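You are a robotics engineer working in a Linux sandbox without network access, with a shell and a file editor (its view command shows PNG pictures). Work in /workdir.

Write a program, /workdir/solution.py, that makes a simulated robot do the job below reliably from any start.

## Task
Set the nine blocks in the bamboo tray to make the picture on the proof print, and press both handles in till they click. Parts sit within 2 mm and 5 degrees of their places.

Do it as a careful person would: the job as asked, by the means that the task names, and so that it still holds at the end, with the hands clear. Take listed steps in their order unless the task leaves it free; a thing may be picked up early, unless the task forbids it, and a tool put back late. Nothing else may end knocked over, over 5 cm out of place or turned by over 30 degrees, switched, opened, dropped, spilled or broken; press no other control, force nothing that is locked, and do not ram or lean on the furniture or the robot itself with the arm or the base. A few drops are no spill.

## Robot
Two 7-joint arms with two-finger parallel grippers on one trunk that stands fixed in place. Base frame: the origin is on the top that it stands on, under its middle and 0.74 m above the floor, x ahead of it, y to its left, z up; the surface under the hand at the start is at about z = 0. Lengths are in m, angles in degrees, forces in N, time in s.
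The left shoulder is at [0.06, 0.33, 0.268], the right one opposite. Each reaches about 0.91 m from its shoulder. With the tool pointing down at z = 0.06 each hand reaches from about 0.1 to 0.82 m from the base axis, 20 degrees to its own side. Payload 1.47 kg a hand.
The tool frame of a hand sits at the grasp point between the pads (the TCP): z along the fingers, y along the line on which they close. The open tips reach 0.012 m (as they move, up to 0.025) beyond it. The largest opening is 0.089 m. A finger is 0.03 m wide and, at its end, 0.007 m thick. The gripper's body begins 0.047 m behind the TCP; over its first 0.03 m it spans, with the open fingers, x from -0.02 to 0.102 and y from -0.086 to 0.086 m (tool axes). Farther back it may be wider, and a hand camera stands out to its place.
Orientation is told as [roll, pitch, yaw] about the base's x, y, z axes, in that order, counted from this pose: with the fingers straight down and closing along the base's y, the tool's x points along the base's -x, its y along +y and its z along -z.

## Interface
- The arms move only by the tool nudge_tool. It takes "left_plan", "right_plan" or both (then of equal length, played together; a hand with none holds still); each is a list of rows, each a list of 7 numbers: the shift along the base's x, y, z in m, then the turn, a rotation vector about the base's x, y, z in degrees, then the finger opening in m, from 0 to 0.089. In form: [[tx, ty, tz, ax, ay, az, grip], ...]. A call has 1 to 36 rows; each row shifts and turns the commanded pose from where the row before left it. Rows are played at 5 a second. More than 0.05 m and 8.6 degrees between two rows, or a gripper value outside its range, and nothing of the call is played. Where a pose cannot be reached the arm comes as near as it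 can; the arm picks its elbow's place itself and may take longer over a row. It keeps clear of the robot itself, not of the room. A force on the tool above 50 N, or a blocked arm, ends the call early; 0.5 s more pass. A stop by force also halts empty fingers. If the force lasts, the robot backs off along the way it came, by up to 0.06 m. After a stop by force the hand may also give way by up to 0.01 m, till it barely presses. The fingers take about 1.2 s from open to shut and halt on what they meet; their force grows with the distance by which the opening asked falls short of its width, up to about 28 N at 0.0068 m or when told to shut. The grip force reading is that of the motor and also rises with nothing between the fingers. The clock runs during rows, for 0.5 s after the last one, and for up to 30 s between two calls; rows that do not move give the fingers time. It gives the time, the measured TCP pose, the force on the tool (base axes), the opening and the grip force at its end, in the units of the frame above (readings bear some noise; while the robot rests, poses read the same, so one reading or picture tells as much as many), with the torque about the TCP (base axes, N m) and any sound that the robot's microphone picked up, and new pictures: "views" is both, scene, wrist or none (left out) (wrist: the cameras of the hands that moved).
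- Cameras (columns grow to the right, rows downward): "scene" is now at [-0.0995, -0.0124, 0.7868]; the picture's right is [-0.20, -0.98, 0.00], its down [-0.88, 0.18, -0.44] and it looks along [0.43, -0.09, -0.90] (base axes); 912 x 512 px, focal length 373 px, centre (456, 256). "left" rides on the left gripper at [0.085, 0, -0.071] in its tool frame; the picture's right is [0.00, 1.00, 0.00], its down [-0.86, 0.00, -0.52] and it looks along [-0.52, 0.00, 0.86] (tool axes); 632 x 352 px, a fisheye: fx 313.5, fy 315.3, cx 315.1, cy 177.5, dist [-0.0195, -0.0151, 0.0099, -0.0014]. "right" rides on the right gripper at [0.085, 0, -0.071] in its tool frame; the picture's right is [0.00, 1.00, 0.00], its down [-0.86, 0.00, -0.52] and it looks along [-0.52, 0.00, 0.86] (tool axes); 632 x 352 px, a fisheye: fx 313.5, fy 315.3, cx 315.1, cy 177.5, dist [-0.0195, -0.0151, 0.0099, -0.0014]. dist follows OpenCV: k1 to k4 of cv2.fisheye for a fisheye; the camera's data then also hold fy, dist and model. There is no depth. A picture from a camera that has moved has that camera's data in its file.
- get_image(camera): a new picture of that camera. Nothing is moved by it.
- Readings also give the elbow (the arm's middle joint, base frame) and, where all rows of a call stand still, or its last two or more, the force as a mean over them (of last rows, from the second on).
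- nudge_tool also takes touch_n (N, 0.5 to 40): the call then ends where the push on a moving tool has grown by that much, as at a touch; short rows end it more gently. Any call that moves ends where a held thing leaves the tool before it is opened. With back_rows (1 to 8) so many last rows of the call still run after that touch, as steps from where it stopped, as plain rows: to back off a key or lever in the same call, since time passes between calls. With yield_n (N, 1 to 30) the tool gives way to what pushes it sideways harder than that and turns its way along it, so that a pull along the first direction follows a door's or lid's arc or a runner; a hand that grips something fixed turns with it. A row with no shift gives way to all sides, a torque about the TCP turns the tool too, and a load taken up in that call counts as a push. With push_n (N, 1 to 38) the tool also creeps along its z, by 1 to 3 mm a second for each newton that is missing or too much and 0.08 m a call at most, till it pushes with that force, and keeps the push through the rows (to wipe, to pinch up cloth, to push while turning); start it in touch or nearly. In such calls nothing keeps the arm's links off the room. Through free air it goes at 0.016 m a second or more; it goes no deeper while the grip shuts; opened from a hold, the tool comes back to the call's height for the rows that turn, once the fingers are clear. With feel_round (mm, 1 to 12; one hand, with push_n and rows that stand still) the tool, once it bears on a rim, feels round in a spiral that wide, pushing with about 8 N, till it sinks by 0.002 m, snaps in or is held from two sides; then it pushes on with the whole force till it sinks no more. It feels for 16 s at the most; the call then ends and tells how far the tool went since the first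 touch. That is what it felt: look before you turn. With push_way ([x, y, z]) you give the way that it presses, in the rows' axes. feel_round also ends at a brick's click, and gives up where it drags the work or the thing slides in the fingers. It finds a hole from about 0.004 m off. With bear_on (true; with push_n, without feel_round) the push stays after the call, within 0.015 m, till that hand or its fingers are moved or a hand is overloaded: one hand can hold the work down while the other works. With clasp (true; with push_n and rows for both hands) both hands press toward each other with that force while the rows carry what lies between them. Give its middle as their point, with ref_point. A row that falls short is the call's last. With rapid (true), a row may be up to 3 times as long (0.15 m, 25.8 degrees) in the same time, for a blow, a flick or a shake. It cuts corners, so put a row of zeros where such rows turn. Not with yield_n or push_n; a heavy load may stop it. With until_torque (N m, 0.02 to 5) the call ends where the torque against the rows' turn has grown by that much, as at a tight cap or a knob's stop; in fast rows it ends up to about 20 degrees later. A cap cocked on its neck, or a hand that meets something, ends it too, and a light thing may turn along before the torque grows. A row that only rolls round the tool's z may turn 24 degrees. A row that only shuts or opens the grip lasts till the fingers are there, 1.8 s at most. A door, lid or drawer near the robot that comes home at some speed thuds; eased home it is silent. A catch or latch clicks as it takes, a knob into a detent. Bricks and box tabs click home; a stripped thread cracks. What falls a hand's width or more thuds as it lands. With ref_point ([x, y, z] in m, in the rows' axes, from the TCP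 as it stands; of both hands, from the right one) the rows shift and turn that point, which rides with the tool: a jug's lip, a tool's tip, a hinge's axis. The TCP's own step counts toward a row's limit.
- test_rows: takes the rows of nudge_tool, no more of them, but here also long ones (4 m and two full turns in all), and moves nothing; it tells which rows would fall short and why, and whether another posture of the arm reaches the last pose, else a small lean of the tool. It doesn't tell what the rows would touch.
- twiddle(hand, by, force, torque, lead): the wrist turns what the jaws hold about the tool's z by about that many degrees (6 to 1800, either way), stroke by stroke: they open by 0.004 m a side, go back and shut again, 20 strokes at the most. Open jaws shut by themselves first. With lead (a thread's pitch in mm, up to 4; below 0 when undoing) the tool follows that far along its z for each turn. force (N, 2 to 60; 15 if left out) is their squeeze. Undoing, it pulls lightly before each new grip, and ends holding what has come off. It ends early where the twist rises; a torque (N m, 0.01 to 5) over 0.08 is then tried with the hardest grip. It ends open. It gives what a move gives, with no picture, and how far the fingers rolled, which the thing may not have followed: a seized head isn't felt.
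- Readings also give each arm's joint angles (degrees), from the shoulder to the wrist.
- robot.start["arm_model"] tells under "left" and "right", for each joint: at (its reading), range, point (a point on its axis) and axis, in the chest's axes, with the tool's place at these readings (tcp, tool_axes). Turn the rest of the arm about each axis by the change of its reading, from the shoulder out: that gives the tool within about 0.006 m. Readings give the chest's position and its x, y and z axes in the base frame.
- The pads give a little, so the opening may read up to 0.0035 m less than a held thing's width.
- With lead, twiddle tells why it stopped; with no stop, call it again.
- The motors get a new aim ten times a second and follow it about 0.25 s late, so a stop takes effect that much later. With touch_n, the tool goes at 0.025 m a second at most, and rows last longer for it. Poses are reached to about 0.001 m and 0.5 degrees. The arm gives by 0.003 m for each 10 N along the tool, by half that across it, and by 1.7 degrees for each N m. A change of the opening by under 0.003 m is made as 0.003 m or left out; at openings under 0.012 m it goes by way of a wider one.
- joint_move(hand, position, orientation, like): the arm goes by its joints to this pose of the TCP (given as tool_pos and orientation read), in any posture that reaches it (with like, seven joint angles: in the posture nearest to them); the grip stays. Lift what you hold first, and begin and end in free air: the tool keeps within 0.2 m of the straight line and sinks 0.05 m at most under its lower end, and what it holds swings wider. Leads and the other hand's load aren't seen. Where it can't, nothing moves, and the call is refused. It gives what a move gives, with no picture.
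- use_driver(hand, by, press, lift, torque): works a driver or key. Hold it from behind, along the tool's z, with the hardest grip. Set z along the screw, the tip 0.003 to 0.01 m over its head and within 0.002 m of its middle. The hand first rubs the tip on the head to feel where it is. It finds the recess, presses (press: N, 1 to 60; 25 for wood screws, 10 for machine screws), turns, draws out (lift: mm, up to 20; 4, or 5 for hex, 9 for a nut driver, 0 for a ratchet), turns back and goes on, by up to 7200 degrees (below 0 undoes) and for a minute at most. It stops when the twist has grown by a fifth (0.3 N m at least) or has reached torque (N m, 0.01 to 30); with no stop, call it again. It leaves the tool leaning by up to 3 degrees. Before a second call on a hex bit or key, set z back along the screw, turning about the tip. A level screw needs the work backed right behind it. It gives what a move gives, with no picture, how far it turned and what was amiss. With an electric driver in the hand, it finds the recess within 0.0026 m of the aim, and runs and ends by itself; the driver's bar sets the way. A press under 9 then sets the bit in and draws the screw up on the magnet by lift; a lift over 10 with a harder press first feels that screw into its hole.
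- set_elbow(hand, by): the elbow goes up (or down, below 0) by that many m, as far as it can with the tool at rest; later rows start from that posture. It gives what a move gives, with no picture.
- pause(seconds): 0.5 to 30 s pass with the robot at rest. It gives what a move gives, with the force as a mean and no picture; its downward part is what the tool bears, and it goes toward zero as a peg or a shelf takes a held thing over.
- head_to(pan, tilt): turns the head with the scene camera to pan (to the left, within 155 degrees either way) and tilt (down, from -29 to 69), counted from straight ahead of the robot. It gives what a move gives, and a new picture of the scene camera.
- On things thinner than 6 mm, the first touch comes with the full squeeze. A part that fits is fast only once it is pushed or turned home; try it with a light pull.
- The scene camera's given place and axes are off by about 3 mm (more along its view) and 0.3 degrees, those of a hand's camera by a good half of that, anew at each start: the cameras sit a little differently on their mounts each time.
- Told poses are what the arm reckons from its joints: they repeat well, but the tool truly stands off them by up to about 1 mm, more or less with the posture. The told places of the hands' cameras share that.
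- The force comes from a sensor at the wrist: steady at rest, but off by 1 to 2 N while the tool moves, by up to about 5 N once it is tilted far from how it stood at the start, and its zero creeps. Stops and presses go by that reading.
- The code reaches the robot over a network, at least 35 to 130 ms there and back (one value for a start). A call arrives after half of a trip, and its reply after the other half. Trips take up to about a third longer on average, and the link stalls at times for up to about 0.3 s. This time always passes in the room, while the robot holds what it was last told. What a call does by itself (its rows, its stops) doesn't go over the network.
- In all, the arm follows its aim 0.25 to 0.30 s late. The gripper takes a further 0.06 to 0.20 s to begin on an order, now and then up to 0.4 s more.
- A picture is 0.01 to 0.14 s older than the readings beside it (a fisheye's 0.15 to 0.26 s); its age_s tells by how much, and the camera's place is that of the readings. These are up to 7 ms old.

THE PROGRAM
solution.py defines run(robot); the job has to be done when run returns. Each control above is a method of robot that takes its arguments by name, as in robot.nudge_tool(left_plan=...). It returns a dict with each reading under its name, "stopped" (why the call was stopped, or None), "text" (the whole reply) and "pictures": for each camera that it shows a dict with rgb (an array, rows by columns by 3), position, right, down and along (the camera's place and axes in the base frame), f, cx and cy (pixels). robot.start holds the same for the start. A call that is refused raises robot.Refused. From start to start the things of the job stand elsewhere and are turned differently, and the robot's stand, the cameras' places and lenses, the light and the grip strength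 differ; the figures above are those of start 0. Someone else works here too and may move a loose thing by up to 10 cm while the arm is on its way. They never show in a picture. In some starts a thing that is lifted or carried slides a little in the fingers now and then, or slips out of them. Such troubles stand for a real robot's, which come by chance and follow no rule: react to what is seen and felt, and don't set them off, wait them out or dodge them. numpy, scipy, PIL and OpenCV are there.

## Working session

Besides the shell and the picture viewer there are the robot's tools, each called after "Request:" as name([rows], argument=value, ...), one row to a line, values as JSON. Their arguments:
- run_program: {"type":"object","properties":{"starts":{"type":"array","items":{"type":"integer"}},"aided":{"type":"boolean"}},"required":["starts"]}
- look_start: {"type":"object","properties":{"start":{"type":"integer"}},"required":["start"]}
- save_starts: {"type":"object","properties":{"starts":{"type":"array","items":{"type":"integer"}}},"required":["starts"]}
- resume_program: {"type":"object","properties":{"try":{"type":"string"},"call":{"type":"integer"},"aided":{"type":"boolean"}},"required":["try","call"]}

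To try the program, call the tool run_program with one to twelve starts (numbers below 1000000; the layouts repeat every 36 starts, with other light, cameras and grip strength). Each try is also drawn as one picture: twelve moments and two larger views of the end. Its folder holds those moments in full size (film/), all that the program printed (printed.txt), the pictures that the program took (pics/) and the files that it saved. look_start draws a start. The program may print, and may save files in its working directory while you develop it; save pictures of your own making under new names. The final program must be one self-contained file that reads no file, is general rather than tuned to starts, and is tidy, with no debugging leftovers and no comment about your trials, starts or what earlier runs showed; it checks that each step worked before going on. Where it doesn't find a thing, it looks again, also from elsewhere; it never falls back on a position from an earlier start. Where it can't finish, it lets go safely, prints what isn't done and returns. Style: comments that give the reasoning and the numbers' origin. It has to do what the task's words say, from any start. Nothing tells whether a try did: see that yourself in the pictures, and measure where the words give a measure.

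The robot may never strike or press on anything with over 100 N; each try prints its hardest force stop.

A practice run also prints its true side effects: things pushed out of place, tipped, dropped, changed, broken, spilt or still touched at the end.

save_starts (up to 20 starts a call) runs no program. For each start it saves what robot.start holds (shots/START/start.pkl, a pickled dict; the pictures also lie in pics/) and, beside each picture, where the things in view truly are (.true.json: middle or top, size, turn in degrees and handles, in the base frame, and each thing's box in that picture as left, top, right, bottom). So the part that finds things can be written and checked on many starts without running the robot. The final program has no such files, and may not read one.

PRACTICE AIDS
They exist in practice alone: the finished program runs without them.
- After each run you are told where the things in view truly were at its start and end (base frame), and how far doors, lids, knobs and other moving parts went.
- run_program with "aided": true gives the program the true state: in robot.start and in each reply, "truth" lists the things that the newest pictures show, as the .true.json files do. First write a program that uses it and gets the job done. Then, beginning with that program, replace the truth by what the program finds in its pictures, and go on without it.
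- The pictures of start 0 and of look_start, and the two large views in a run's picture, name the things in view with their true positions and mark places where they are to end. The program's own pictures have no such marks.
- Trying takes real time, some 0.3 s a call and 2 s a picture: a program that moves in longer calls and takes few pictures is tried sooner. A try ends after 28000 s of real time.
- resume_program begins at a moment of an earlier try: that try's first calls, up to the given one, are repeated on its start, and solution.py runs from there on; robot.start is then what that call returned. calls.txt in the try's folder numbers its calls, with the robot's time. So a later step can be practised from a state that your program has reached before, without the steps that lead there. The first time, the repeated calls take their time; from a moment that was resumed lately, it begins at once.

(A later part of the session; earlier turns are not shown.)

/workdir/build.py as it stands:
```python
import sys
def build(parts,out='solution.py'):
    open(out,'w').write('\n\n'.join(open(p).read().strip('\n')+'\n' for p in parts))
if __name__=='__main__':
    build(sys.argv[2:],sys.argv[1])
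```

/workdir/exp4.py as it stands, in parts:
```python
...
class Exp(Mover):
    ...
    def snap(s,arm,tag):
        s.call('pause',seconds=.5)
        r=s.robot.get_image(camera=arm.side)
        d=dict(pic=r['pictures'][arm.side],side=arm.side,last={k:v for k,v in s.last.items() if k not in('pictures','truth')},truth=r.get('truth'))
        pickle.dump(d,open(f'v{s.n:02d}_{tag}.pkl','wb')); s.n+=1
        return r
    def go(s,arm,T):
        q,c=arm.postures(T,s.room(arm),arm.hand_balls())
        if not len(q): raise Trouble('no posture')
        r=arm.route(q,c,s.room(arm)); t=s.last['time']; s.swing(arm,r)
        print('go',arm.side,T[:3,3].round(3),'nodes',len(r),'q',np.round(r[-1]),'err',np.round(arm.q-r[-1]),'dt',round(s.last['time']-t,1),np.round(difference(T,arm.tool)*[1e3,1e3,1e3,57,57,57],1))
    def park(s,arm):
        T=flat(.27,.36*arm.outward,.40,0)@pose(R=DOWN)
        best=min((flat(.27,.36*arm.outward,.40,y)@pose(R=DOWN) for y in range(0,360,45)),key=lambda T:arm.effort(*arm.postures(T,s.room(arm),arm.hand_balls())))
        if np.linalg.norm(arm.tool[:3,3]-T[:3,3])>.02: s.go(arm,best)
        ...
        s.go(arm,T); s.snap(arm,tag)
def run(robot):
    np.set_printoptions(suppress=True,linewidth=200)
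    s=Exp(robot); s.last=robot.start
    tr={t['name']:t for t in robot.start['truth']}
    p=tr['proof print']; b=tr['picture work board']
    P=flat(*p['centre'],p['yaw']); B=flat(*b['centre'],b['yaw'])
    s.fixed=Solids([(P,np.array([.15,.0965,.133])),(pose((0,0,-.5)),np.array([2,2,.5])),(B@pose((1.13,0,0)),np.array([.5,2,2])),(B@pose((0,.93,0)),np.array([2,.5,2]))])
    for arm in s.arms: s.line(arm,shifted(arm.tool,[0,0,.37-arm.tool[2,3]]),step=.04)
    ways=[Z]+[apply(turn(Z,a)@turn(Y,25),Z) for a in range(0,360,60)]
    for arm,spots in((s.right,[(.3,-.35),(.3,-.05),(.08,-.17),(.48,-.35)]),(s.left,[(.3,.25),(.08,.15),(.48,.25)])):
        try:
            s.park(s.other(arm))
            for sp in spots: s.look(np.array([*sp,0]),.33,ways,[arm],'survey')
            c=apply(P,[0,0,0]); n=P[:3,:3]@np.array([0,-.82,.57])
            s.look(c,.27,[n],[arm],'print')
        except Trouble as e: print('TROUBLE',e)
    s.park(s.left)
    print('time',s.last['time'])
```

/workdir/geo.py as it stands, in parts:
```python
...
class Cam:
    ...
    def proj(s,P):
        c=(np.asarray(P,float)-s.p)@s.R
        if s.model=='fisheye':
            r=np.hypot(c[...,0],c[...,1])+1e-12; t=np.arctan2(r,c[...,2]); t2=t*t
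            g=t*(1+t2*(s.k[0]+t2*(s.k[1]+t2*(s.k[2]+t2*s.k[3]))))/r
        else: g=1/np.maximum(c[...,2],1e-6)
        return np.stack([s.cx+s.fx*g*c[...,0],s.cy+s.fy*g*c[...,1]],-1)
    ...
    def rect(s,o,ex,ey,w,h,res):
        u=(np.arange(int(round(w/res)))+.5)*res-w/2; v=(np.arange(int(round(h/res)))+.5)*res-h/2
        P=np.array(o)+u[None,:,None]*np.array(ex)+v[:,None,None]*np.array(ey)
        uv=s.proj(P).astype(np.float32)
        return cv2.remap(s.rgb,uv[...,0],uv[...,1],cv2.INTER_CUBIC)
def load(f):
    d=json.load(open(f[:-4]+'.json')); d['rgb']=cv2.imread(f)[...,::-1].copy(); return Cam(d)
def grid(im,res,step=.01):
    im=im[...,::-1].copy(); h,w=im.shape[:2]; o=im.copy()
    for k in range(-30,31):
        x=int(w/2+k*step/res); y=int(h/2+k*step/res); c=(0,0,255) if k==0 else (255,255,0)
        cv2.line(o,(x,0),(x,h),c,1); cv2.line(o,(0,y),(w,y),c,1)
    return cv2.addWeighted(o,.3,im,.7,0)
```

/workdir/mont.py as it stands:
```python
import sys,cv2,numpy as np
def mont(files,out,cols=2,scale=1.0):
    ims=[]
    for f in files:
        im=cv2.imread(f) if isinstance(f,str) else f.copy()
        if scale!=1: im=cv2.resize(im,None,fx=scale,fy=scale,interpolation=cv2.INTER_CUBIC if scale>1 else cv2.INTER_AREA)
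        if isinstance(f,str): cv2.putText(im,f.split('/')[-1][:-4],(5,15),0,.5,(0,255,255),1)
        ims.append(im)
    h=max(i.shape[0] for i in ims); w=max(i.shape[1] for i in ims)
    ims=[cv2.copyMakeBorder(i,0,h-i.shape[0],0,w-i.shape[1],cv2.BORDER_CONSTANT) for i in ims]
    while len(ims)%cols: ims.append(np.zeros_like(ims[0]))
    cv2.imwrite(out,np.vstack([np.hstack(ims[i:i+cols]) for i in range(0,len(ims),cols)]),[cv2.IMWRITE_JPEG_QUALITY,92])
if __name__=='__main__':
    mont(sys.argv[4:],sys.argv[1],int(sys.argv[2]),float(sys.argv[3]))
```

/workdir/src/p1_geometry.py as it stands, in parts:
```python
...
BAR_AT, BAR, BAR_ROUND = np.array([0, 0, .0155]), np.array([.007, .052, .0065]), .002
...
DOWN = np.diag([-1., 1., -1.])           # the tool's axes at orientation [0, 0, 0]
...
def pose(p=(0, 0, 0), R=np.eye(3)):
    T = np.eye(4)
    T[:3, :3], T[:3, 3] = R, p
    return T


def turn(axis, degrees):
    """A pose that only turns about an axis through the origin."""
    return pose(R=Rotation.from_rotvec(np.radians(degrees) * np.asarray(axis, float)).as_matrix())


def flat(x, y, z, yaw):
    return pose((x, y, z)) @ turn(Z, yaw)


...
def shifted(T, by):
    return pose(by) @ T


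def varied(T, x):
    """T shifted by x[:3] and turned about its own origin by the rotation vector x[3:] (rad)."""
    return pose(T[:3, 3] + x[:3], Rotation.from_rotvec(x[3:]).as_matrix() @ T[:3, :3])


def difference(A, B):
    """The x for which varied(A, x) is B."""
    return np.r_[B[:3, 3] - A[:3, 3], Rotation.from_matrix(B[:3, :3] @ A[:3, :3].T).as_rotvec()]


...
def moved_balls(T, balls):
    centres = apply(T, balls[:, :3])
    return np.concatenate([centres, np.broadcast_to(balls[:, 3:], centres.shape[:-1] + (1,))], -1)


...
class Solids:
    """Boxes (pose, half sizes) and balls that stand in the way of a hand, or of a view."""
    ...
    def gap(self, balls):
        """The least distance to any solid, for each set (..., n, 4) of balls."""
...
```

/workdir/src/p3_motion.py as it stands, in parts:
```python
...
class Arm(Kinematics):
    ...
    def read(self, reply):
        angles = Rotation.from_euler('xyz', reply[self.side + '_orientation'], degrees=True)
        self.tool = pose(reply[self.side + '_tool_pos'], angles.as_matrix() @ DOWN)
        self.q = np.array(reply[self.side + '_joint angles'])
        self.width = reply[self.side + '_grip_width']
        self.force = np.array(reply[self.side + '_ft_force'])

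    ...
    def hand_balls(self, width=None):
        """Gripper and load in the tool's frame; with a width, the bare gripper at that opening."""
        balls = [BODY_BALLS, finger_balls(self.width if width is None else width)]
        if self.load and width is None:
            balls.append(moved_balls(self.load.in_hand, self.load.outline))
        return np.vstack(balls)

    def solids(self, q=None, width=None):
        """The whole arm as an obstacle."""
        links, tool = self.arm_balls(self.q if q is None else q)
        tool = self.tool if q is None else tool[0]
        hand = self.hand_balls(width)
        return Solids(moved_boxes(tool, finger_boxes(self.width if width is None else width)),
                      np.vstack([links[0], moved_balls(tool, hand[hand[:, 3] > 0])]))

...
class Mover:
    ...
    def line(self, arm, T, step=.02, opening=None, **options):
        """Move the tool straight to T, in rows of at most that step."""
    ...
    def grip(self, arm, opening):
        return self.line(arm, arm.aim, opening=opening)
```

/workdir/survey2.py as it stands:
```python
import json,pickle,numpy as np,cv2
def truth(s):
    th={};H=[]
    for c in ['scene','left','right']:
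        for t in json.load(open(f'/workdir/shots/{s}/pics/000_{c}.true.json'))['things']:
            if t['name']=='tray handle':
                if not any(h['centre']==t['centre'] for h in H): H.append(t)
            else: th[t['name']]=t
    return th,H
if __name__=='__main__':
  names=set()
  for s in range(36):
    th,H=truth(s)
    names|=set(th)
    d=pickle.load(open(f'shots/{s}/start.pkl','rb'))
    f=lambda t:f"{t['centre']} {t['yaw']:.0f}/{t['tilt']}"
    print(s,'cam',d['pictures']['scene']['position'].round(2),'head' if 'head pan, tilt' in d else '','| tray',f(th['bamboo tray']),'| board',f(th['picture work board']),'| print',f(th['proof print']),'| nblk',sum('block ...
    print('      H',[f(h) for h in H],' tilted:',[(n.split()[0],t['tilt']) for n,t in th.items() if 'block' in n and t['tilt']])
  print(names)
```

View /workdir/tmp/a.jpg

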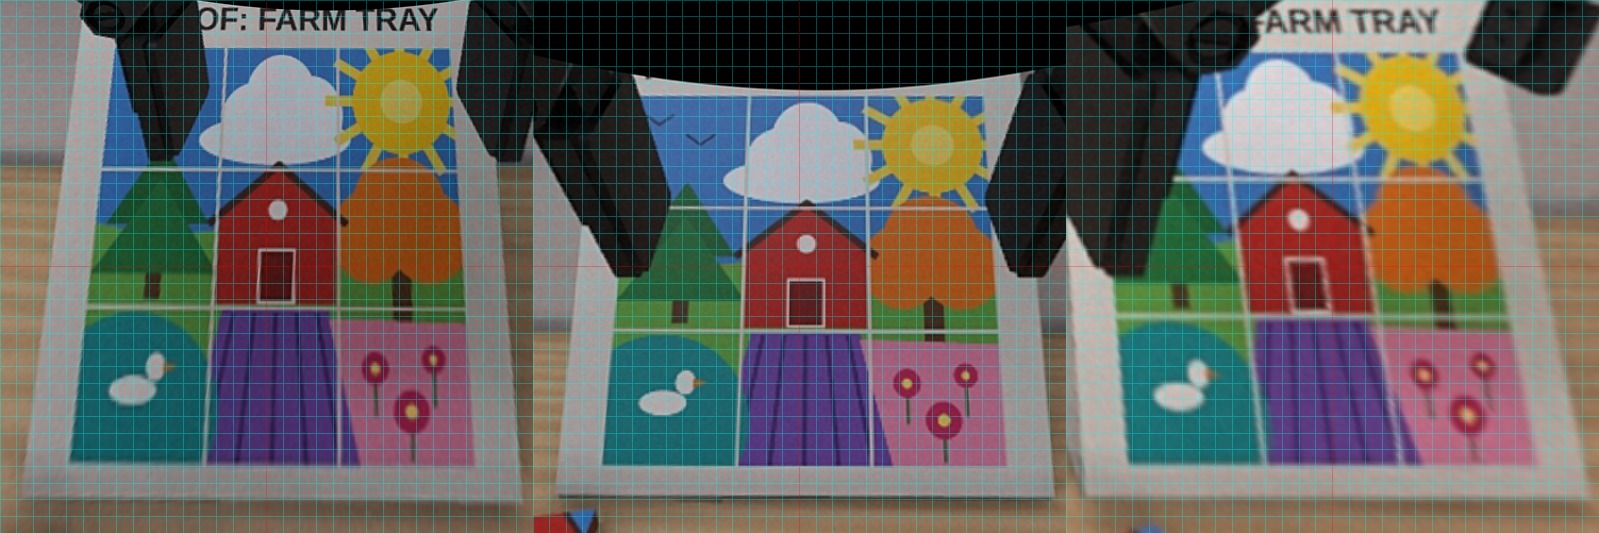

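View /workdir/tmp/b.jpg

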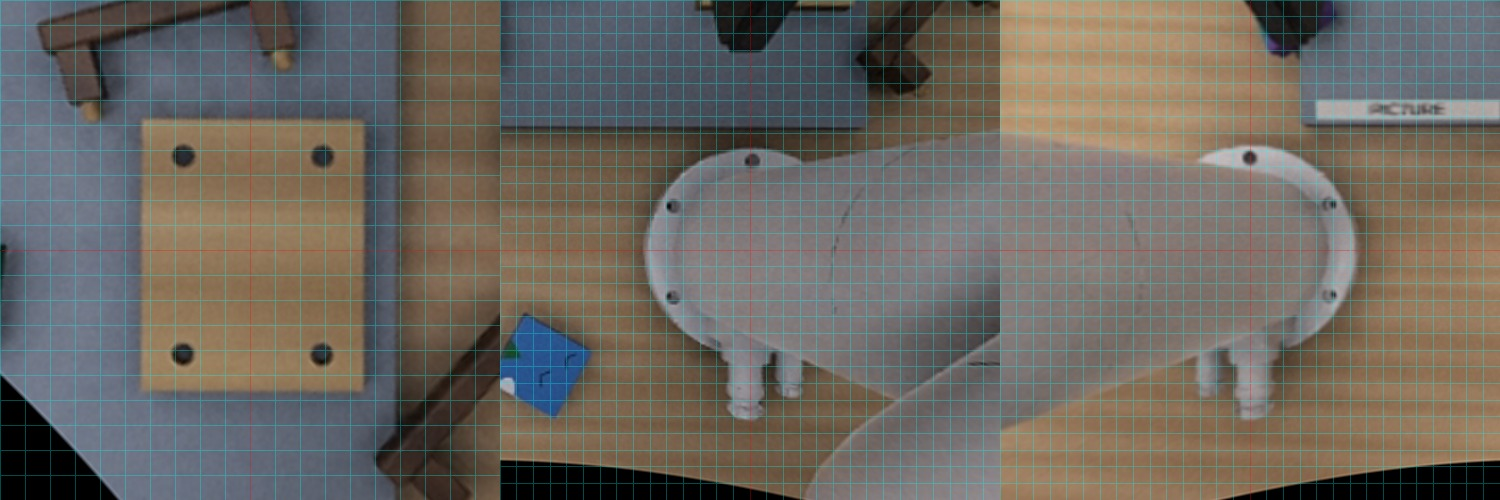

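```bash
cd /workdir && cat > t_rect.py <<'E'
from geo import *
from mont import mont
from survey2 import truth
th,_=truth(0); p=th['proof print']
c=np.array(p['centre']); 
ims=[]
for f in ['runs/007_start0/pics/000_right.png','runs/004_start0/pics/045_right.png','runs/007_start0/pics/000_left.png']:
    cam=load(f)
    foot=np.array([c[0]-.0965,c[1],0.002]); a=np.radians(30); up=np.array([np.sin(a),0,np.cos(a)])
    ims.append(grid(cam.rect(foot+.15*up,[0,-1,0],-up,.32,.32,.0006),.0006))
for f in ['runs/007_start0/pics/000_left.png','runs/007_start0/pics/024_left.png','runs/007_start0/pics/000_scene.png']:
    cam=load(f)
    ims.append(grid(cam.rect(c+[0,.15,0],[1,0,0],[0,0,-1],.32,.32,.0006),.0006))
mont(ims,'tmp/a.jpg',3)
E
python3 t_rect.py
```

```text
(no output)
```

View /workdir/tmp/a.jpg

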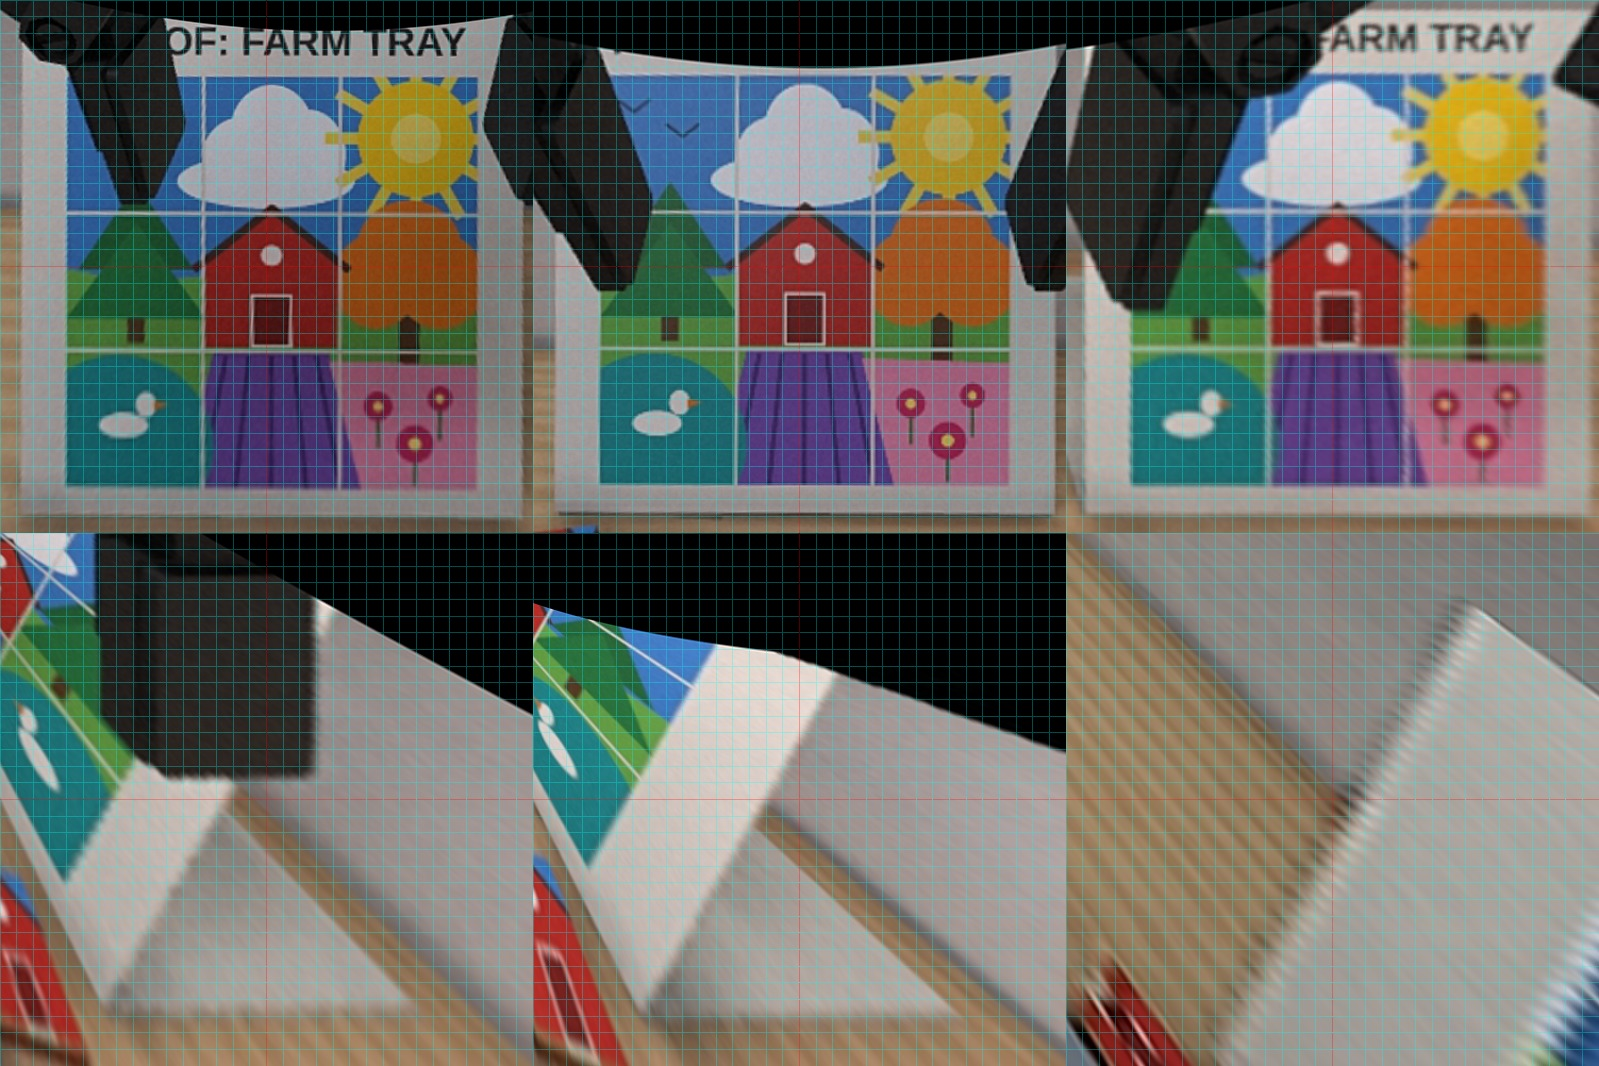

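```bash
cd /workdir && cat > t_cast.py <<'E'
from geo import *
from survey2 import truth
np.set_printoptions(precision=2,suppress=True,linewidth=200)
def med(cam,P):
    uv=cam.proj(P); ok=(uv[:,0]>5)&(uv[:,0]<626)&(uv[:,1]>3)&(uv[:,1]<215)&(np.hypot(uv[:,0]-315,uv[:,1]-177)<300)
    if ok.sum()<8: return np.full(3,np.nan)
    c=cam.rgb[uv[ok,1].astype(int),uv[ok,0].astype(int)].astype(float)+1
    return np.r_[np.median(c[:,1]),np.median(np.log(c[:,0]/c[:,1])),np.median(np.log(c[:,2]/c[:,1]))]
out=[]
for s in range(36):
    th,_=truth(s); b=np.array(th['picture work board']['centre']); p=th['proof print']; t=th['bamboo tray']
    for c in('left','right'):
        cam=load(f'shots/{s}/pics/000_{c}.png')
        g=np.random.default_rng(0).uniform(-1,1,(3000,2))
        wood=np.c_[b[0]+.16+.02*g[:,0],b[1]+.55*g[:,1],0*g[:,0]]
        board=np.c_[b[0]+.11*g[:,0],b[1]+np.where(g[:,1]>0,.24,-.19)+.04*g[:,1],0*g[:,0]+.011]
        tray=np.c_[t['centre'][0]+.08*g[:,0],t['centre'][1]+.08*g[:,1],0*g[:,0]+.027]
        a=np.radians(p['yaw']); ex=np.array([np.cos(a),np.sin(a),0]); ey=np.array([-np.sin(a),np.cos(a),0]); up=.5*ey+[0,0,.866]
        foot=np.array(p['centre'])*[1,1,0]-.0965*ey+[0,0,.003]+.003*ex
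        white=foot+np.sign(g[:,:1])*.137*ex+(.1+.06*g[:,1:])*up
        w,bo,tr,wh=[med(cam,P) for P in(wood,board,tray,white)]
        out.append(np.r_[w,bo,tr,wh])
        if s<14: print(s,c[0],'wood',w,'board',bo,'tray',tr,'white',wh)
o=np.array(out)
for i,n in enumerate(['wood','board','tray','white']):
    x=o[:,3*i:3*i+3]; print(n,np.nanmean(x,0),np.nanstd(x,0),np.nanmin(x,0),np.nanmax(x,0),'rel wood',np.nanmean(x[:,1:]-o[:,1:3],0),np.nanstd(x[:,1:]-o[:,1:3],0))
print(json.load(open('shots/3/pics/000_left.json')))
E
python3 t_cast.py 2>&1 | grep -v Warn; python3 mont.py tmp/a.jpg 6 0.4 shots/{0..35}/pics/000_right.png
```

```text
0 l wood [137.     0.23  -0.28] board [130.    -0.04   0.09] tray [120.     0.27  -0.42] white [163.     0.07  -0.04]
0 r wood [116.     0.21  -0.24] board [111.    -0.06   0.12] tray [nan nan nan] white [144.     0.05  -0.01]
1 l wood [120.     0.2   -0.25] board [140.    -0.06   0.12] tray [113.     0.23  -0.38] white [164.     0.04  -0.01]
1 r wood [122.     0.21  -0.27] board [138.    -0.06   0.11] tray [125.     0.2   -0.31] white [172.     0.04  -0.02]
2 l wood [139.     0.24  -0.36] board [113.    -0.03   0.02] tray [102.     0.28  -0.5 ] white [171.     0.07  -0.11]
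2 r wood [119.     0.23  -0.37] board [100.    -0.04   0.01] tray [94.    0.25 -0.41] white [155.     0.07  -0.11]
3 l wood [133.     0.19  -0.3 ] board [113.    -0.08   0.08] tray [111.     0.23  -0.43] white [166.     0.04  -0.06]
3 r wood [134.     0.22  -0.32] board [116.    -0.05   0.06] tray [123.     0.22  -0.34] white [172.     0.06  -0.07]
4 l wood [108.     0.25  -0.33] board [94.   -0.02  0.05] tray [88.    0.3  -0.48] white [139.     0.08  -0.08]
4 r wood [117.     0.23  -0.31] board [105.    -0.05   0.07] tray [103.     0.25  -0.38] white [158.     0.05  -0.05]
5 l wood [128.     0.19  -0.3 ] board [116.    -0.06   0.06] tray [115.     0.23  -0.45] white [171.     0.04  -0.06]
5 r wood [109.     0.27  -0.33] board [110.     0.     0.05] tray [114.     0.26  -0.37] white [150.     0.1   -0.08]
6 l wood [139.     0.24  -0.35] board [125.    -0.01   0.02] tray [118.     0.28  -0.49] white [178.     0.08  -0.1 ]
6 r wood [152.     0.19  -0.31] board [138.    -0.07   0.06] tray [144.     0.19  -0.35] white [205.     0.03  -0.06]
7 l wood [158.     0.25  -0.35] board [150.     0.01   0.  ] tray [137.     0.28  -0.51] white [182.     0.11  -0.13]
7 r wood [148.     0.19  -0.29] board [135.    -0.06   0.05] tray [nan nan nan] white [171.     0.05  -0.07]
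8 l wood [117.     0.2   -0.32] board [105.    -0.08   0.06] tray [103.     0.23  -0.43] white [154.     0.03  -0.07]
8 r wood [130.     0.22  -0.31] board [124.    -0.05   0.06] tray [126.     0.22  -0.34] white [188.     0.05  -0.07]
9 l wood [108.     0.2   -0.28] board [118.    -0.07   0.11] tray [107.     0.23  -0.41] white [151.     0.03  -0.02]
9 r wood [104.     0.24  -0.32] board [112.    -0.04   0.07] tray [110.     0.24  -0.36] white [139.     0.07  -0.06]
10 l wood [135.    0.2  -0.3] board [112.    -0.05   0.06] tray [105.     0.25  -0.46] white [173.     0.06  -0.06]
10 r wood [149.     0.2   -0.29] board [138.    -0.06   0.08] tray [132.     0.22  -0.36] white [190.     0.04  -0.05]
11 l wood [134.     0.21  -0.33] board [132.    -0.06   0.04] tray [127.     0.24  -0.47] white [162.     0.05  -0.08]
11 r wood [132.     0.2   -0.33] board [129.    -0.07   0.04] tray [149.     0.18  -0.35] white [164.     0.04  -0.09]
12 l wood [128.     0.17  -0.27] board [131.    -0.09   0.1 ] tray [127.     0.19  -0.41] white [169.     0.02  -0.03]
12 r wood [136.     0.18  -0.34] board [137.    -0.09   0.04] tray [142.     0.17  -0.39] white [173.     0.03  -0.09]
13 l wood [146.     0.22  -0.32] board [147.    -0.03   0.04] tray [137.     0.25  -0.47] white [175.     0.07  -0.08]
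13 r wood [138.     0.24  -0.33] board [138.    -0.02   0.04] tray [150.     0.22  -0.36] white [190.     0.08  -0.09]
wood [131.57   0.21  -0.3 ] [15.09  0.03  0.03] [99.    0.12 -0.38] [165.     0.27  -0.24] rel wood [0. 0.] [0. 0.]
board [125.53  -0.04   0.06] [16.92  0.12  0.04] [69.   -0.15 -0.1 ] [182.     0.9    0.12] rel wood [-0.25  0.36] [0.11 0.03]
tray [122.57   0.23  -0.4 ] [16.43  0.03  0.06] [88.    0.15 -0.53] [167.     0.3   -0.27] rel wood [ 0.02 -0.09] [0.02 0.05]
white [168.64   0.05  -0.06] [15.25  0.04  0.03] [136.    -0.19  -0.13] [211.     0.11  -0.  ] rel wood [-0.16  0.24] [0.03 0.01]
{'position': [0.2791, 0.4182, 0.3933], 'right': [-0.0021, 1.0, -0.0002], 'down': [0.8554, 0.0019, 0.5179], 'along': [0.5179, 0.0009, -0.8554], 'f': 313.5, 'cx': 315.1, 'cy': 177.5, 'fy': 315.3, 'dist': [-0.0195, -0.0151, 0.0099, -0.0014], 'model': 'fisheye', 'age_s': 0.194}
```

View /workdir/tmp/a.jpg

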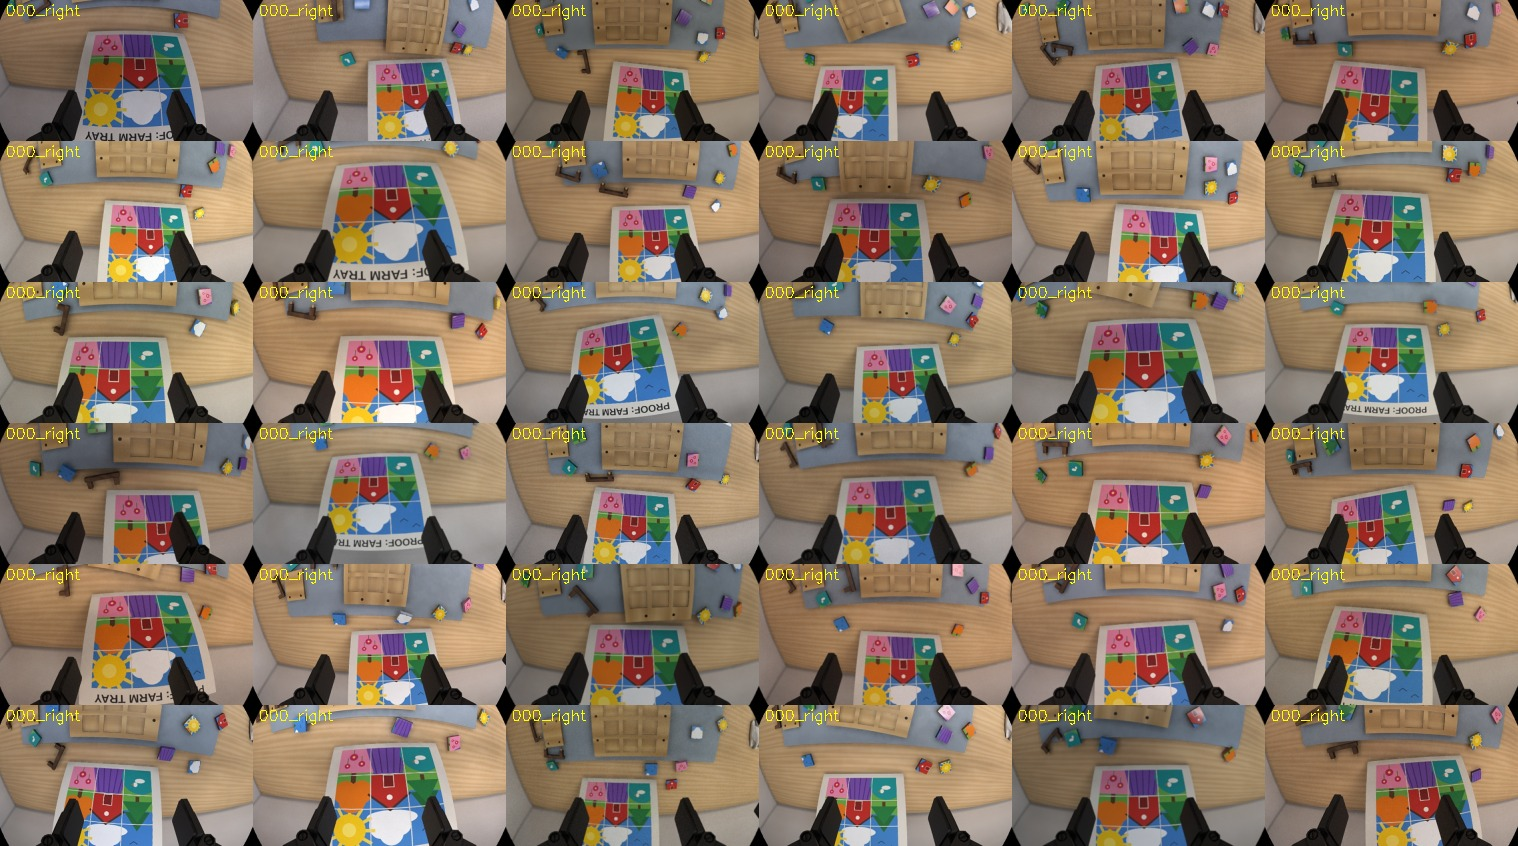

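```bash
cd /workdir && python3 - <<'E'
s=open('exp4.py').read()
open('explib.py','w').write(s[:s.index('def run(robot)')]+'''
def setup(robot):
    np.set_printoptions(suppress=True,linewidth=200)
    s=Exp(robot); s.last=robot.start
    s.tr=tr={t['name']:t for t in robot.start['truth']}
    p=tr['proof print']; b=tr['picture work board']
    s.P=flat(*p['centre'][:2],0,p['yaw'])@pose((.003,-.0965+.0695,.124))@turn(X,60); B=flat(*b['centre'],b['yaw'])
    s.fixed=Solids([(s.P@pose((0,.011,-.085)),np.array([.152,.152,.087])),(pose((0,0,-.5)),np.array([2,2,.5])),(B@pose((1.13,0,0)),np.array([.5,2,2])),(B@pose((0,.93,0)),np.array([2,.5,2]))])
    for arm in s.arms: s.line(arm,shifted(arm.tool,[0,0,.37-arm.tool[2,3]]),step=.04)
    return s
''')
E
cat > exp5.py <<'E'
def err(arm): return np.round(difference(arm.aim,arm.tool)*[1e3,1e3,1e3,57.3,57.3,57.3],2)
def run(robot):
    s=setup(robot); s.park(s.left); R,L=s.right,s.left
    T=flat(.3,-.1,.13,-90)@pose(R=DOWN); s.go(R,T)
    print('start',err(R),R.q)
    for k in range(6):
        s.line(R,shifted(T,[0,0,-.03])); print('down30',err(R),R.q)
        want=R.aim
        for j in range(3):
            d=difference(R.tool,want)
            s.line(R,varied(R.aim,d)); print('   corr',np.round(difference(want,R.tool)*[1e3,1e3,1e3,57.3,57.3,57.3],2),R.q)
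        for j in range(5):
            s.line(R,shifted(R.aim,[0,0,-.002]),step=.001); want=shifted(want,[0,0,-.002]); print('   dn2 ',np.round(difference(want,R.tool)*[1e3,1e3,1e3,57.3,57.3,57.3],2),R.q)
        T=shifted(T,[.01,.03,0])@turn(Z,15)
        s.line(R,T); print('up',err(R),R.q)
    # handover
    s.grip(R,.014); s.grip(L,.028)
    for off in (.040,.034):
        H=flat(.3,0,.16,-90)@turn(Y,-45)
        side=pose(BAR_AT+[.0207,.015,0],np.c_[Y,-Z,-X]); top=pose(BAR_AT+[0,.015-off,.0175],np.c_[-Y,-X,-Z])
        print(np.linalg.det(side[:3,:3]),np.linalg.det(top[:3,:3]))
        if (H@side)[1,2]<0: H=flat(.3,0,.16,90)@turn(Y,-45)
        print('giver z',(H@side)[:3,2],'taker z',(H@top)[:3,2])
        s.park(L); s.go(R,H@side); s.go(L,H@top@pose((0,0,-.06)))
        rows=[[*(H@top)[:3,2]*.01,0,0,0,.028]]*6
        print(robot.test_rows(left_plan=[[float(v) for v in r] for r in rows])['text'])
        r=s.line(L,H@top,step=.005,touch_n=5); print('taker',r['stopped'],np.round(difference(H@top,L.tool)*[1e3,1e3,1e3,57.3,57.3,57.3],2),L.q,r['text'].split('chest axes')[-1])
        print('model gap',R.solids().gap(moved_balls(L.tool,L.hand_balls())))
        s.snap(L,'ho'); s.snap(R,'ho'); robot.get_image(camera='scene')
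        s.grip(L,.014); s.grip(R,.028)
        r=s.line(R,H@side@pose((0,0,-.06)),step=.01); print('giver off',r['stopped'],err(R))
        s.grip(L,.028); s.grip(R,.014)
E
python3 build.py solution.py src/p1_geometry.py src/p3_motion.py explib.py exp5.py
```

```text
(no output)
```

Request:
run_program(starts=[0], aided=true)

```text
start 0: the program ran to its end; ended at 115 s after 97 calls; force stops 0; side effects: none; picture: runs/008_start0/film.png
truly, at the start (base frame, m): bamboo tray middle [0.265, -0.05, 0.019], turned -90.0 degrees; blue picture block middle [-0.01, -0.202, 0.006], turned 151.0 degrees; white picture block middle [0.315, 0.131, 0.017], turned -159.0 degrees; yellow picture block middle [0.222, 0.151, 0.017], turned -48.0 degrees; green picture block middle [0.243, -0.212, 0.017], turned 83.0 degrees; red picture block middle [0.418, 0.148, 0.006], turned -171.0 degrees; orange picture block middle [0.145, 0.125, 0.017], turned 13.0 degrees; teal picture block middle [0.297, -0.472, 0.006], turned 91.0 degrees; purple picture block middle [0.206, 0.303, 0.016], turned -63.0 degrees; pink picture block middle [0.291, 0.259, 0.017], turned -5.0 degrees; tray handle middle [0.198, -0.44, 0.013], turned -57.0 degrees; tray handle middle [0.346, -0.308, 0.018], turned 15.0 degrees; proof print middle [0.556, 0.012, 0.133], turned -90.0 degrees; picture work board middle [0.26, -0.05, 0.011], turned -90.0 degrees
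truly, at the end (base frame, m): bamboo tray middle [0.265, -0.05, 0.019], turned -90.0 degrees; blue picture block middle [-0.01, -0.202, 0.006], turned 151.0 degrees; white picture block middle [0.315, 0.131, 0.017], turned -159.0 degrees; yellow picture block middle [0.222, 0.151, 0.017], turned -48.0 degrees; green picture block middle [0.243, -0.212, 0.017], turned 83.0 degrees; red picture block middle [0.418, 0.148, 0.006], turned -171.0 degrees; orange picture block middle [0.145, 0.125, 0.017], turned 13.0 degrees; teal picture block middle [0.297, -0.472, 0.006], turned 91.0 degrees; purple picture block middle [0.206, 0.303, 0.016], turned -63.0 degrees; pink picture block middle [0.291, 0.259, 0.017], turned -5.0 degrees; tray handle middle [0.198, -0.44, 0.013], turned -57.0 degrees; tray handle middle [0.346, -0.308, 0.018], turned 15.0 degrees; picture work board middle [0.26, -0.05, 0.011], turned -90.0 degrees; proof print middle [0.556, 0.012, 0.133], turned -90.0 degrees
  -0.12  0.07 -0.3 ] [ 33.4   9.3  19.7 123.4  -4.3  48.   41. ]
down30 [-0.1   0.3  -0.3  -0.12  0.07 -0.2 ] [ 33.8  12.7  19.3 124.8  -6.1  43.5  42.3]
   corr [-0.2   0.    0.1  -0.12  0.07 -0.2 ] [ 33.8  12.6  19.3 124.9  -6.   43.5  42.2]
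   corr [ 0.8  -0.2   0.1  -0.12  0.07  0.3 ] [ 33.7  12.6  19.3 124.8  -6.1  43.5  41.6]
   corr [-0.5   0.   -0.1   0.41  0.01 -0.2 ] [ 33.6  12.3  19.4 125.4  -5.7  42.8  41.9]
   dn2  [-0.4  -0.3  -0.3   0.32 -0.02 -0.2 ] [ 33.6  12.6  19.3 125.5  -5.8  42.5  42. ]
   dn2  [-0.4  -0.2  -0.2   0.32 -0.02 -0.2 ] [ 33.7  12.8  19.3 125.6  -6.   42.1  42.1]
   dn2  [-0.6  -0.2  -0.1   0.41  0.01 -0.2 ] [ 33.7  13.   19.2 125.7  -6.1  41.8  42.2]
   dn2  [-0.4  -0.1  -0.3   0.41  0.01 -0.2 ] [ 33.8  13.3  19.2 125.8  -6.2  41.5  42.3]
   dn2  [-0.3  -0.2  -0.5   0.41  0.01 -0.2 ] [ 33.8  13.5  19.1 125.8  -6.4  41.2  42.4]
up [-0.5 -0.9 -0.5  0.   0.3 -0.2] [ 36.7  14.6  17.9 116.5  -5.5  50.   57.8]
1.0 1.0
giver z [-0.          0.70710678 -0.70710678] taker z [ 0.         -0.70710678 -0.70710678]
go right [ 0.315 -0.004  0.186] nodes 2 q [ 32. -20.  10. 154.  75.  36. -18.] err [ 0.  0. -0. -0.  0.  0. -0.] dt 2.6 [ 0.2 -0.3  0.   0.1  0.1 -0. ]
go left [0.275 0.066 0.226] nodes 2 q [  62.  -50.  -28.  169.   26.   31. -162.] err [ 1. -0. -1.  0. -1.  0.  1.] dt 2.5 [-0.1  0.6  0.   0.   0.2 -0.2]
every row is in reach
taker None [ 0.4  -0.13 -0.33  0.    0.1  -0.2 ] [  85.5  -40.8  -43.2  168.5   26.3   12.  -162.2] : [[1.0, 0.0, 0.0], [0.0, 1.0, 0.0], [0.0, 0.0, 1.0]]
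head pan, tilt: [-11.5, 64.2]
model gap 0.009918691781604053
giver off None [ 0.3  -1.1   0.18  0.1   0.1   0.1 ]
1.0 1.0
giver z [-0.          0.70710678 -0.70710678] taker z [ 0.         -0.70710678 -0.70710678]
go left [0.27 0.36 0.4 ] nodes 2 q [  62.  -64.  -26.  124.  -26.  115. -142.] err [-1.  0.  0.  0.  0. -0. -1.] dt 3.9 [-0.4  0.   0.  -0.2  0.  -0.2]
go right [ 0.315 -0.004  0.186] nodes 2 q [ 32. -20.  10. 154.  75.  36. -18.] err [ 0. -0. -0.  0. -0. -0.  0.] dt 1.3 [ 0.1 -0.   0.4 -0.2  0.  -0.2]
go left [0.281 0.066 0.226] nodes 2 q [  63.  -49.  -30.  168.   25.   31. -162.] err [ 1. -0. -1. -0. -1.  0.  1.] dt 2.7 [-0.1  0.   0.   0.   0.1 -0.2]
every row is in reach
taker None [ 0.1  -0.53 -0.63  0.    0.1  -0.3 ] [  87.2  -40.8  -46.1  167.8   23.    11.9 -160.9] : [[1.0, 0.0, 0.0], [0.0, 1.0, 0.0], [0.0, 0.0, 1.0]]
head pan, tilt: [-11.5, 64.2]
model gap 0.0037831738531227815
giver off None [-0.4  -0.6   0.28 -0.1  -0.1  -0.2 ]
```

```bash
cd /workdir && head -56 runs/008_start0/printed.txt; ls runs/008_start0/pics/*.png; python3 mont.py tmp/a.jpg 3 0.7 $(ls runs/008_start0/pics/*.png | tail -3)
```

```text
go left [0.27 0.36 0.4 ] nodes 2 q [  51.  -59.  -24.  125.  -22.  111. -150.] err [-0. -0.  0.  0. -0. -0. -0.] dt 1.5 [-0.1  0.2  0.4 -0.2 -0.2 -0. ]
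go right [ 0.3  -0.1   0.13] nodes 2 q [ 33. -19.  11. 153.   5.  45. -50.] err [-1.  0.  1. -0.  1.  0. -0.] dt 3.5 [-0.4 -0.4 -0.1 -0.1  0.2 -0.2]
start [-0.4 -0.4 -0.1 -0.1  0.2 -0.2] [ 31.6 -18.5  12.4 152.8   5.6  45.6 -50.4]
down30 [ 0.4 -0.1  0.2 -0.1  0.3 -0.1] [ 31.3 -13.9  12.9 154.6   5.   39.3 -50.1]
   corr [ 0.  -0.2  0.1 -0.2 -0.2 -0.1] [ 31.3 -14.2  13.2 155.    4.6  38.9 -49.5]
   corr [ 0.   0.2 -0.3  0.3 -0.3 -0.1] [ 31.4 -14.3  13.  155.3   5.1  38.3 -49.9]
   corr [ 0.3  0.7  0.  -0.1  0.2  0.5] [ 31.4 -13.8  12.9 154.6   5.   39.2 -50.5]
   dn2  [-0.3  0.2 -0.5 -0.1  0.3  0.5] [ 31.4 -13.4  12.9 154.8   4.9  38.7 -50.4]
   dn2  [-0.1  0.5 -0.6 -0.1  0.3  0.5] [ 31.3 -13.1  13.  154.9   4.9  38.2 -50.3]
   dn2  [-0.1  0.5 -0.8 -0.1  0.3  0.5] [ 31.3 -12.7  13.  155.    4.8  37.8 -50.3]
   dn2  [-0.1  0.4 -0.6 -0.1  0.3  0.5] [ 31.3 -12.4  13.1 155.1   4.8  37.3 -50.2]
   dn2  [-0.1  0.4 -0.8 -0.1  0.3  0.5] [ 31.3 -12.   13.1 155.2   4.7  36.9 -50.2]
up [ 0.    0.7  -0.2   0.03  0.1  -0.  ] [ 30.1 -12.7  16.1 147.4   5.1  44.9 -32.8]
down30 [ 0.2   0.4  -0.3  -0.05  0.22  0.1 ] [ 29.7  -8.4  16.6 149.3   4.   38.9 -32. ]
   corr [ 0.    0.   -0.9  -0.08 -0.29  0.2 ] [ 29.7  -8.5  16.8 149.6   3.5  38.4 -31.5]
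   corr [-0.2   0.2   0.6   0.05  0.19 -0.4 ] [ 29.7  -8.6  16.6 149.4   4.1  39.1 -31.6]
   corr [-0.2   0.1   0.5   0.05  0.19  0.1 ] [ 29.8  -8.6  16.6 149.4   4.1  39.1 -32.1]
   dn2  [ 0.3  -0.6  -0.4   0.05  0.19  0.1 ] [ 29.7  -8.2  16.6 149.6   3.9  38.5 -32.1]
   dn2  [ 0.2  -0.7  -0.3  -0.05  0.22  0.1 ] [ 29.7  -7.9  16.6 149.7   3.8  38.1 -32.1]
   dn2  [ 0.2  -0.7  -0.6  -0.05  0.22  0.1 ] [ 29.6  -7.5  16.6 149.8   3.7  37.6 -32. ]
   dn2  [ 0.   -0.8  -0.5  -0.05  0.22  0.1 ] [ 29.6  -7.2  16.7 149.9   3.6  37.2 -31.9]
   dn2  [ 0.1  -0.9  -0.8  -0.05  0.22  0.1 ] [ 29.6  -6.9  16.7 150.    3.5  36.8 -31.8]
up [ 0.3  -0.1  -0.5   0.04 -0.14 -0.  ] [ 29.1  -7.2  19.  142.2   3.2  44.6 -14.3]
down30 [-0.2   0.2  -0.9   0.04 -0.14  0.1 ] [ 28.9  -3.1  19.4 144.    1.5  38.9 -13. ]
   corr [ 0.4  -0.2   0.    0.04 -0.14  0.1 ] [ 28.9  -3.2  19.3 143.9   1.5  39.  -13.2]
   corr [-0.4   0.   -0.3   0.11  0.4  -0.4 ] [ 28.9  -3.1  19.2 143.8   2.2  39.3 -13.2]
   corr [-0.1   0.   -0.3   0.04 -0.14  0.1 ] [ 28.9  -3.2  19.4 144.    1.6  39.  -13.1]
   dn2  [ 0.3   0.   -0.7   0.04 -0.14  0.1 ] [ 28.9  -2.9  19.4 144.    1.4  38.6 -13. ]
   dn2  [ 0.    0.   -0.7   0.04 -0.14  0.1 ] [ 28.8  -2.6  19.4 144.2   1.3  38.2 -12.9]
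   dn2  [-0.1   0.   -0.8   0.04 -0.14  0.1 ] [ 28.8  -2.2  19.4 144.3   1.1  37.7 -12.8]
   dn2  [-0.1   0.   -1.    0.04 -0.14  0.1 ] [ 28.8  -1.9  19.4 144.3   0.9  37.4 -12.6]
   dn2  [ 0.    0.   -0.9   0.04 -0.14  0.1 ] [ 28.8  -1.6  19.4 144.5   0.8  37.  -12.5]
up [-0.1   0.   -1.5   0.07 -0.21 -0.1 ] [ 29.3  -1.6  20.6 136.5   0.6  44.8   4.5]
down30 [ 0.2   0.3  -2.2  -0.07 -0.07 -0.  ] [ 29.2   2.5  20.6 137.9  -1.6  39.7   6.1]
   corr [ 0.1   0.    0.2   0.   -0.14 -0.  ] [ 29.2   2.1  20.7 137.9  -1.3  40.1   5.9]
   corr [ 0.2   0.    0.5   0.   -0.14 -0.  ] [ 29.2   2.   20.7 137.9  -1.3  40.1   5.8]
   corr [ 0.1  -0.3  -0.5   0.07  0.35 -0.  ] [ 29.1   2.3  20.6 137.7  -0.7  40.2   5.2]
   dn2  [ 0.    0.   -0.7   0.07  0.35 -0.  ] [ 29.1   2.6  20.6 137.8  -0.9  39.9   5.4]
   dn2  [ 0.    0.   -0.8   0.07  0.35 -0.  ] [ 29.1   2.9  20.6 137.9  -1.1  39.5   5.5]
   dn2  [-0.3   0.   -0.9   0.07  0.35 -0.  ] [ 29.1   3.2  20.6 138.   -1.3  39.1   5.6]
   dn2  [-0.1  -0.4  -1.1   0.07  0.35 -0.  ] [ 29.1   3.5  20.5 138.2  -1.4  38.8   5.8]
   dn2  [-0.1  -0.1  -1.3   0.07  0.35 -0.  ] [ 29.1   3.8  20.5 138.3  -1.6  38.4   5.9]
up [0. 0. 0. 0. 0. 0.] [ 30.7   4.   20.8 130.4  -2.2  45.6  22.8]
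down30 [ 0.6  -0.2   0.5  -0.2   0.35 -0.2 ] [ 30.9   7.6  20.5 131.2  -3.8  42.1  24.3]
   corr [-0.7  -0.1   0.5   0.2  -0.35 -0.2 ] [ 31.    7.1  20.6 132.   -3.9  41.   24.6]
   corr [-0.5   0.   -0.5  -0.15  0.26  0.3 ] [ 30.9   7.6  20.6 131.4  -3.8  41.8  23.9]
   corr [ 1.1   0.6   0.7  -0.15  0.26 -0.2 ] [ 30.9   7.7  20.5 131.1  -3.9  42.   24.3]
   dn2  [ 0.7   0.5   0.2  -0.15  0.26 -0.2 ] [ 30.9   8.   20.5 131.2  -4.   41.7  24.4]
   dn2  [ 0.9   0.7  -0.1  -0.15  0.26 -0.2 ] [ 31.    8.3  20.4 131.3  -4.2  41.3  24.6]
   dn2  [ 1.    0.6  -0.2  -0.15  0.26 -0.2 ] [ 31.    8.6  20.4 131.4  -4.4  41.   24.7]
   dn2  [ 0.9   0.5  -0.2  -0.2   0.35 -0.2 ] [ 31.    8.8  20.3 131.5  -4.5  40.7  24.8]
   dn2  [ 0.7   0.4  -0.4  -0.15  0.26 -0.2 ] [ 31.1   9.1  20.3 131.5  -4.7  40.3  24.9]
up [ 0.1  -0.1  -0.1  -0.12  0.07 -0.3 ] [ 33.4   9.3  19.7 123.4  -4.3  48.   41. ]
down30 [-0.1   0.3  -0.3  -0.12  0.07 -0.2 ] [ 33.8  12.7  19.3 124.8  -6.1  43.5  42.3]
   corr [-0.2   0.    0.1  -0.12  0.07 -0.2 ] [ 33.8  12.6  19.3 124.9  -6.   43.5  42.2]
   corr [ 0.8  -0.2   0.1  -0.12  0.07  0.3 ] [ 33.7  12.6  19.3 124.8  -6.1  43.5  41.6]
runs/008_start0/pics/000_left.png
runs/008_start0/pics/000_right.png
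runs/008_start0/pics/000_scene.png
runs/008_start0/pics/088_left.png
runs/008_start0/pics/091_right.png
runs/008_start0/pics/092_scene.png
runs/008_start0/pics/108_left.png
runs/008_start0/pics/110_right.png
runs/008_start0/pics/111_scene.png
```

View /workdir/tmp/a.jpg

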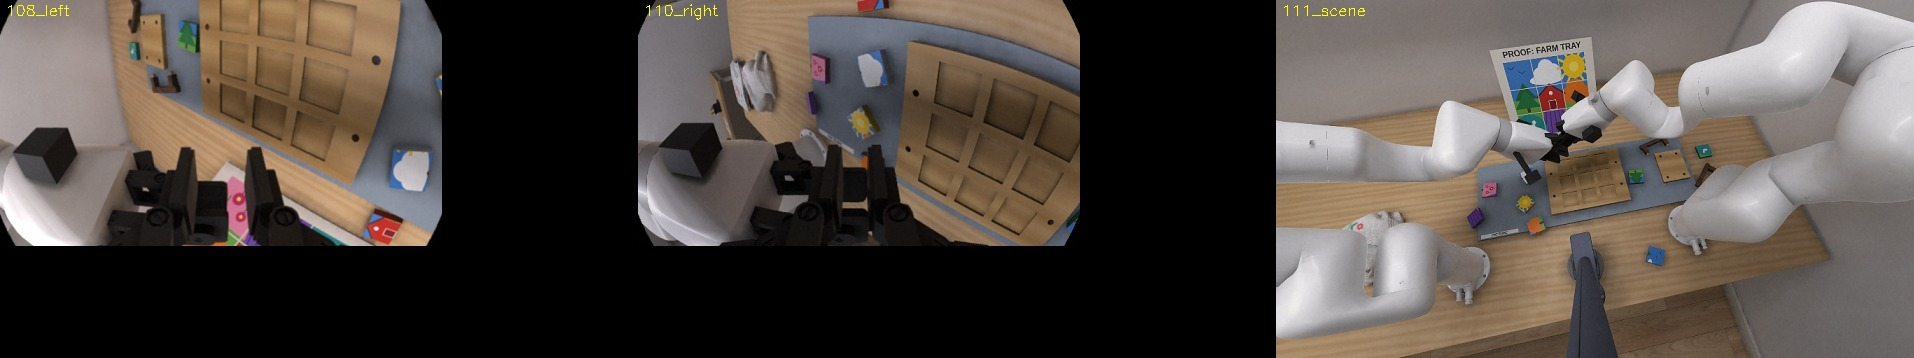

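```bash
cd /workdir && sed -n 5,16p runs/008_start0/calls.txt | cut -c1-400; ls runs/008_start0 runs/008_start0/film
```

```text
5 7.0 s joint_move
6 8.1 s nudge_tool
7 8.9 s nudge_tool
8 9.7 s nudge_tool
9 10.5 s nudge_tool
10 11.7 s nudge_tool
11 12.9 s nudge_tool
12 14.4 s nudge_tool
13 15.6 s nudge_tool
14 16.8 s nudge_tool
15 18.0 s nudge_tool
16 19.0 s nudge_tool
runs/008_start0:
calls.txt
film
film.png
pics
printed.txt
solution.py
v00_ho.pkl
v01_ho.pkl
v02_ho.pkl
v03_ho.pkl

runs/008_start0/film:
00_0s.png
01_11s.png
02_21s.png
03_31s.png
04_43s.png
05_53s.png
06_70s.png
07_81s.png
08_87s.png
09_98s.png
10_108s.png
11_115s.png
```

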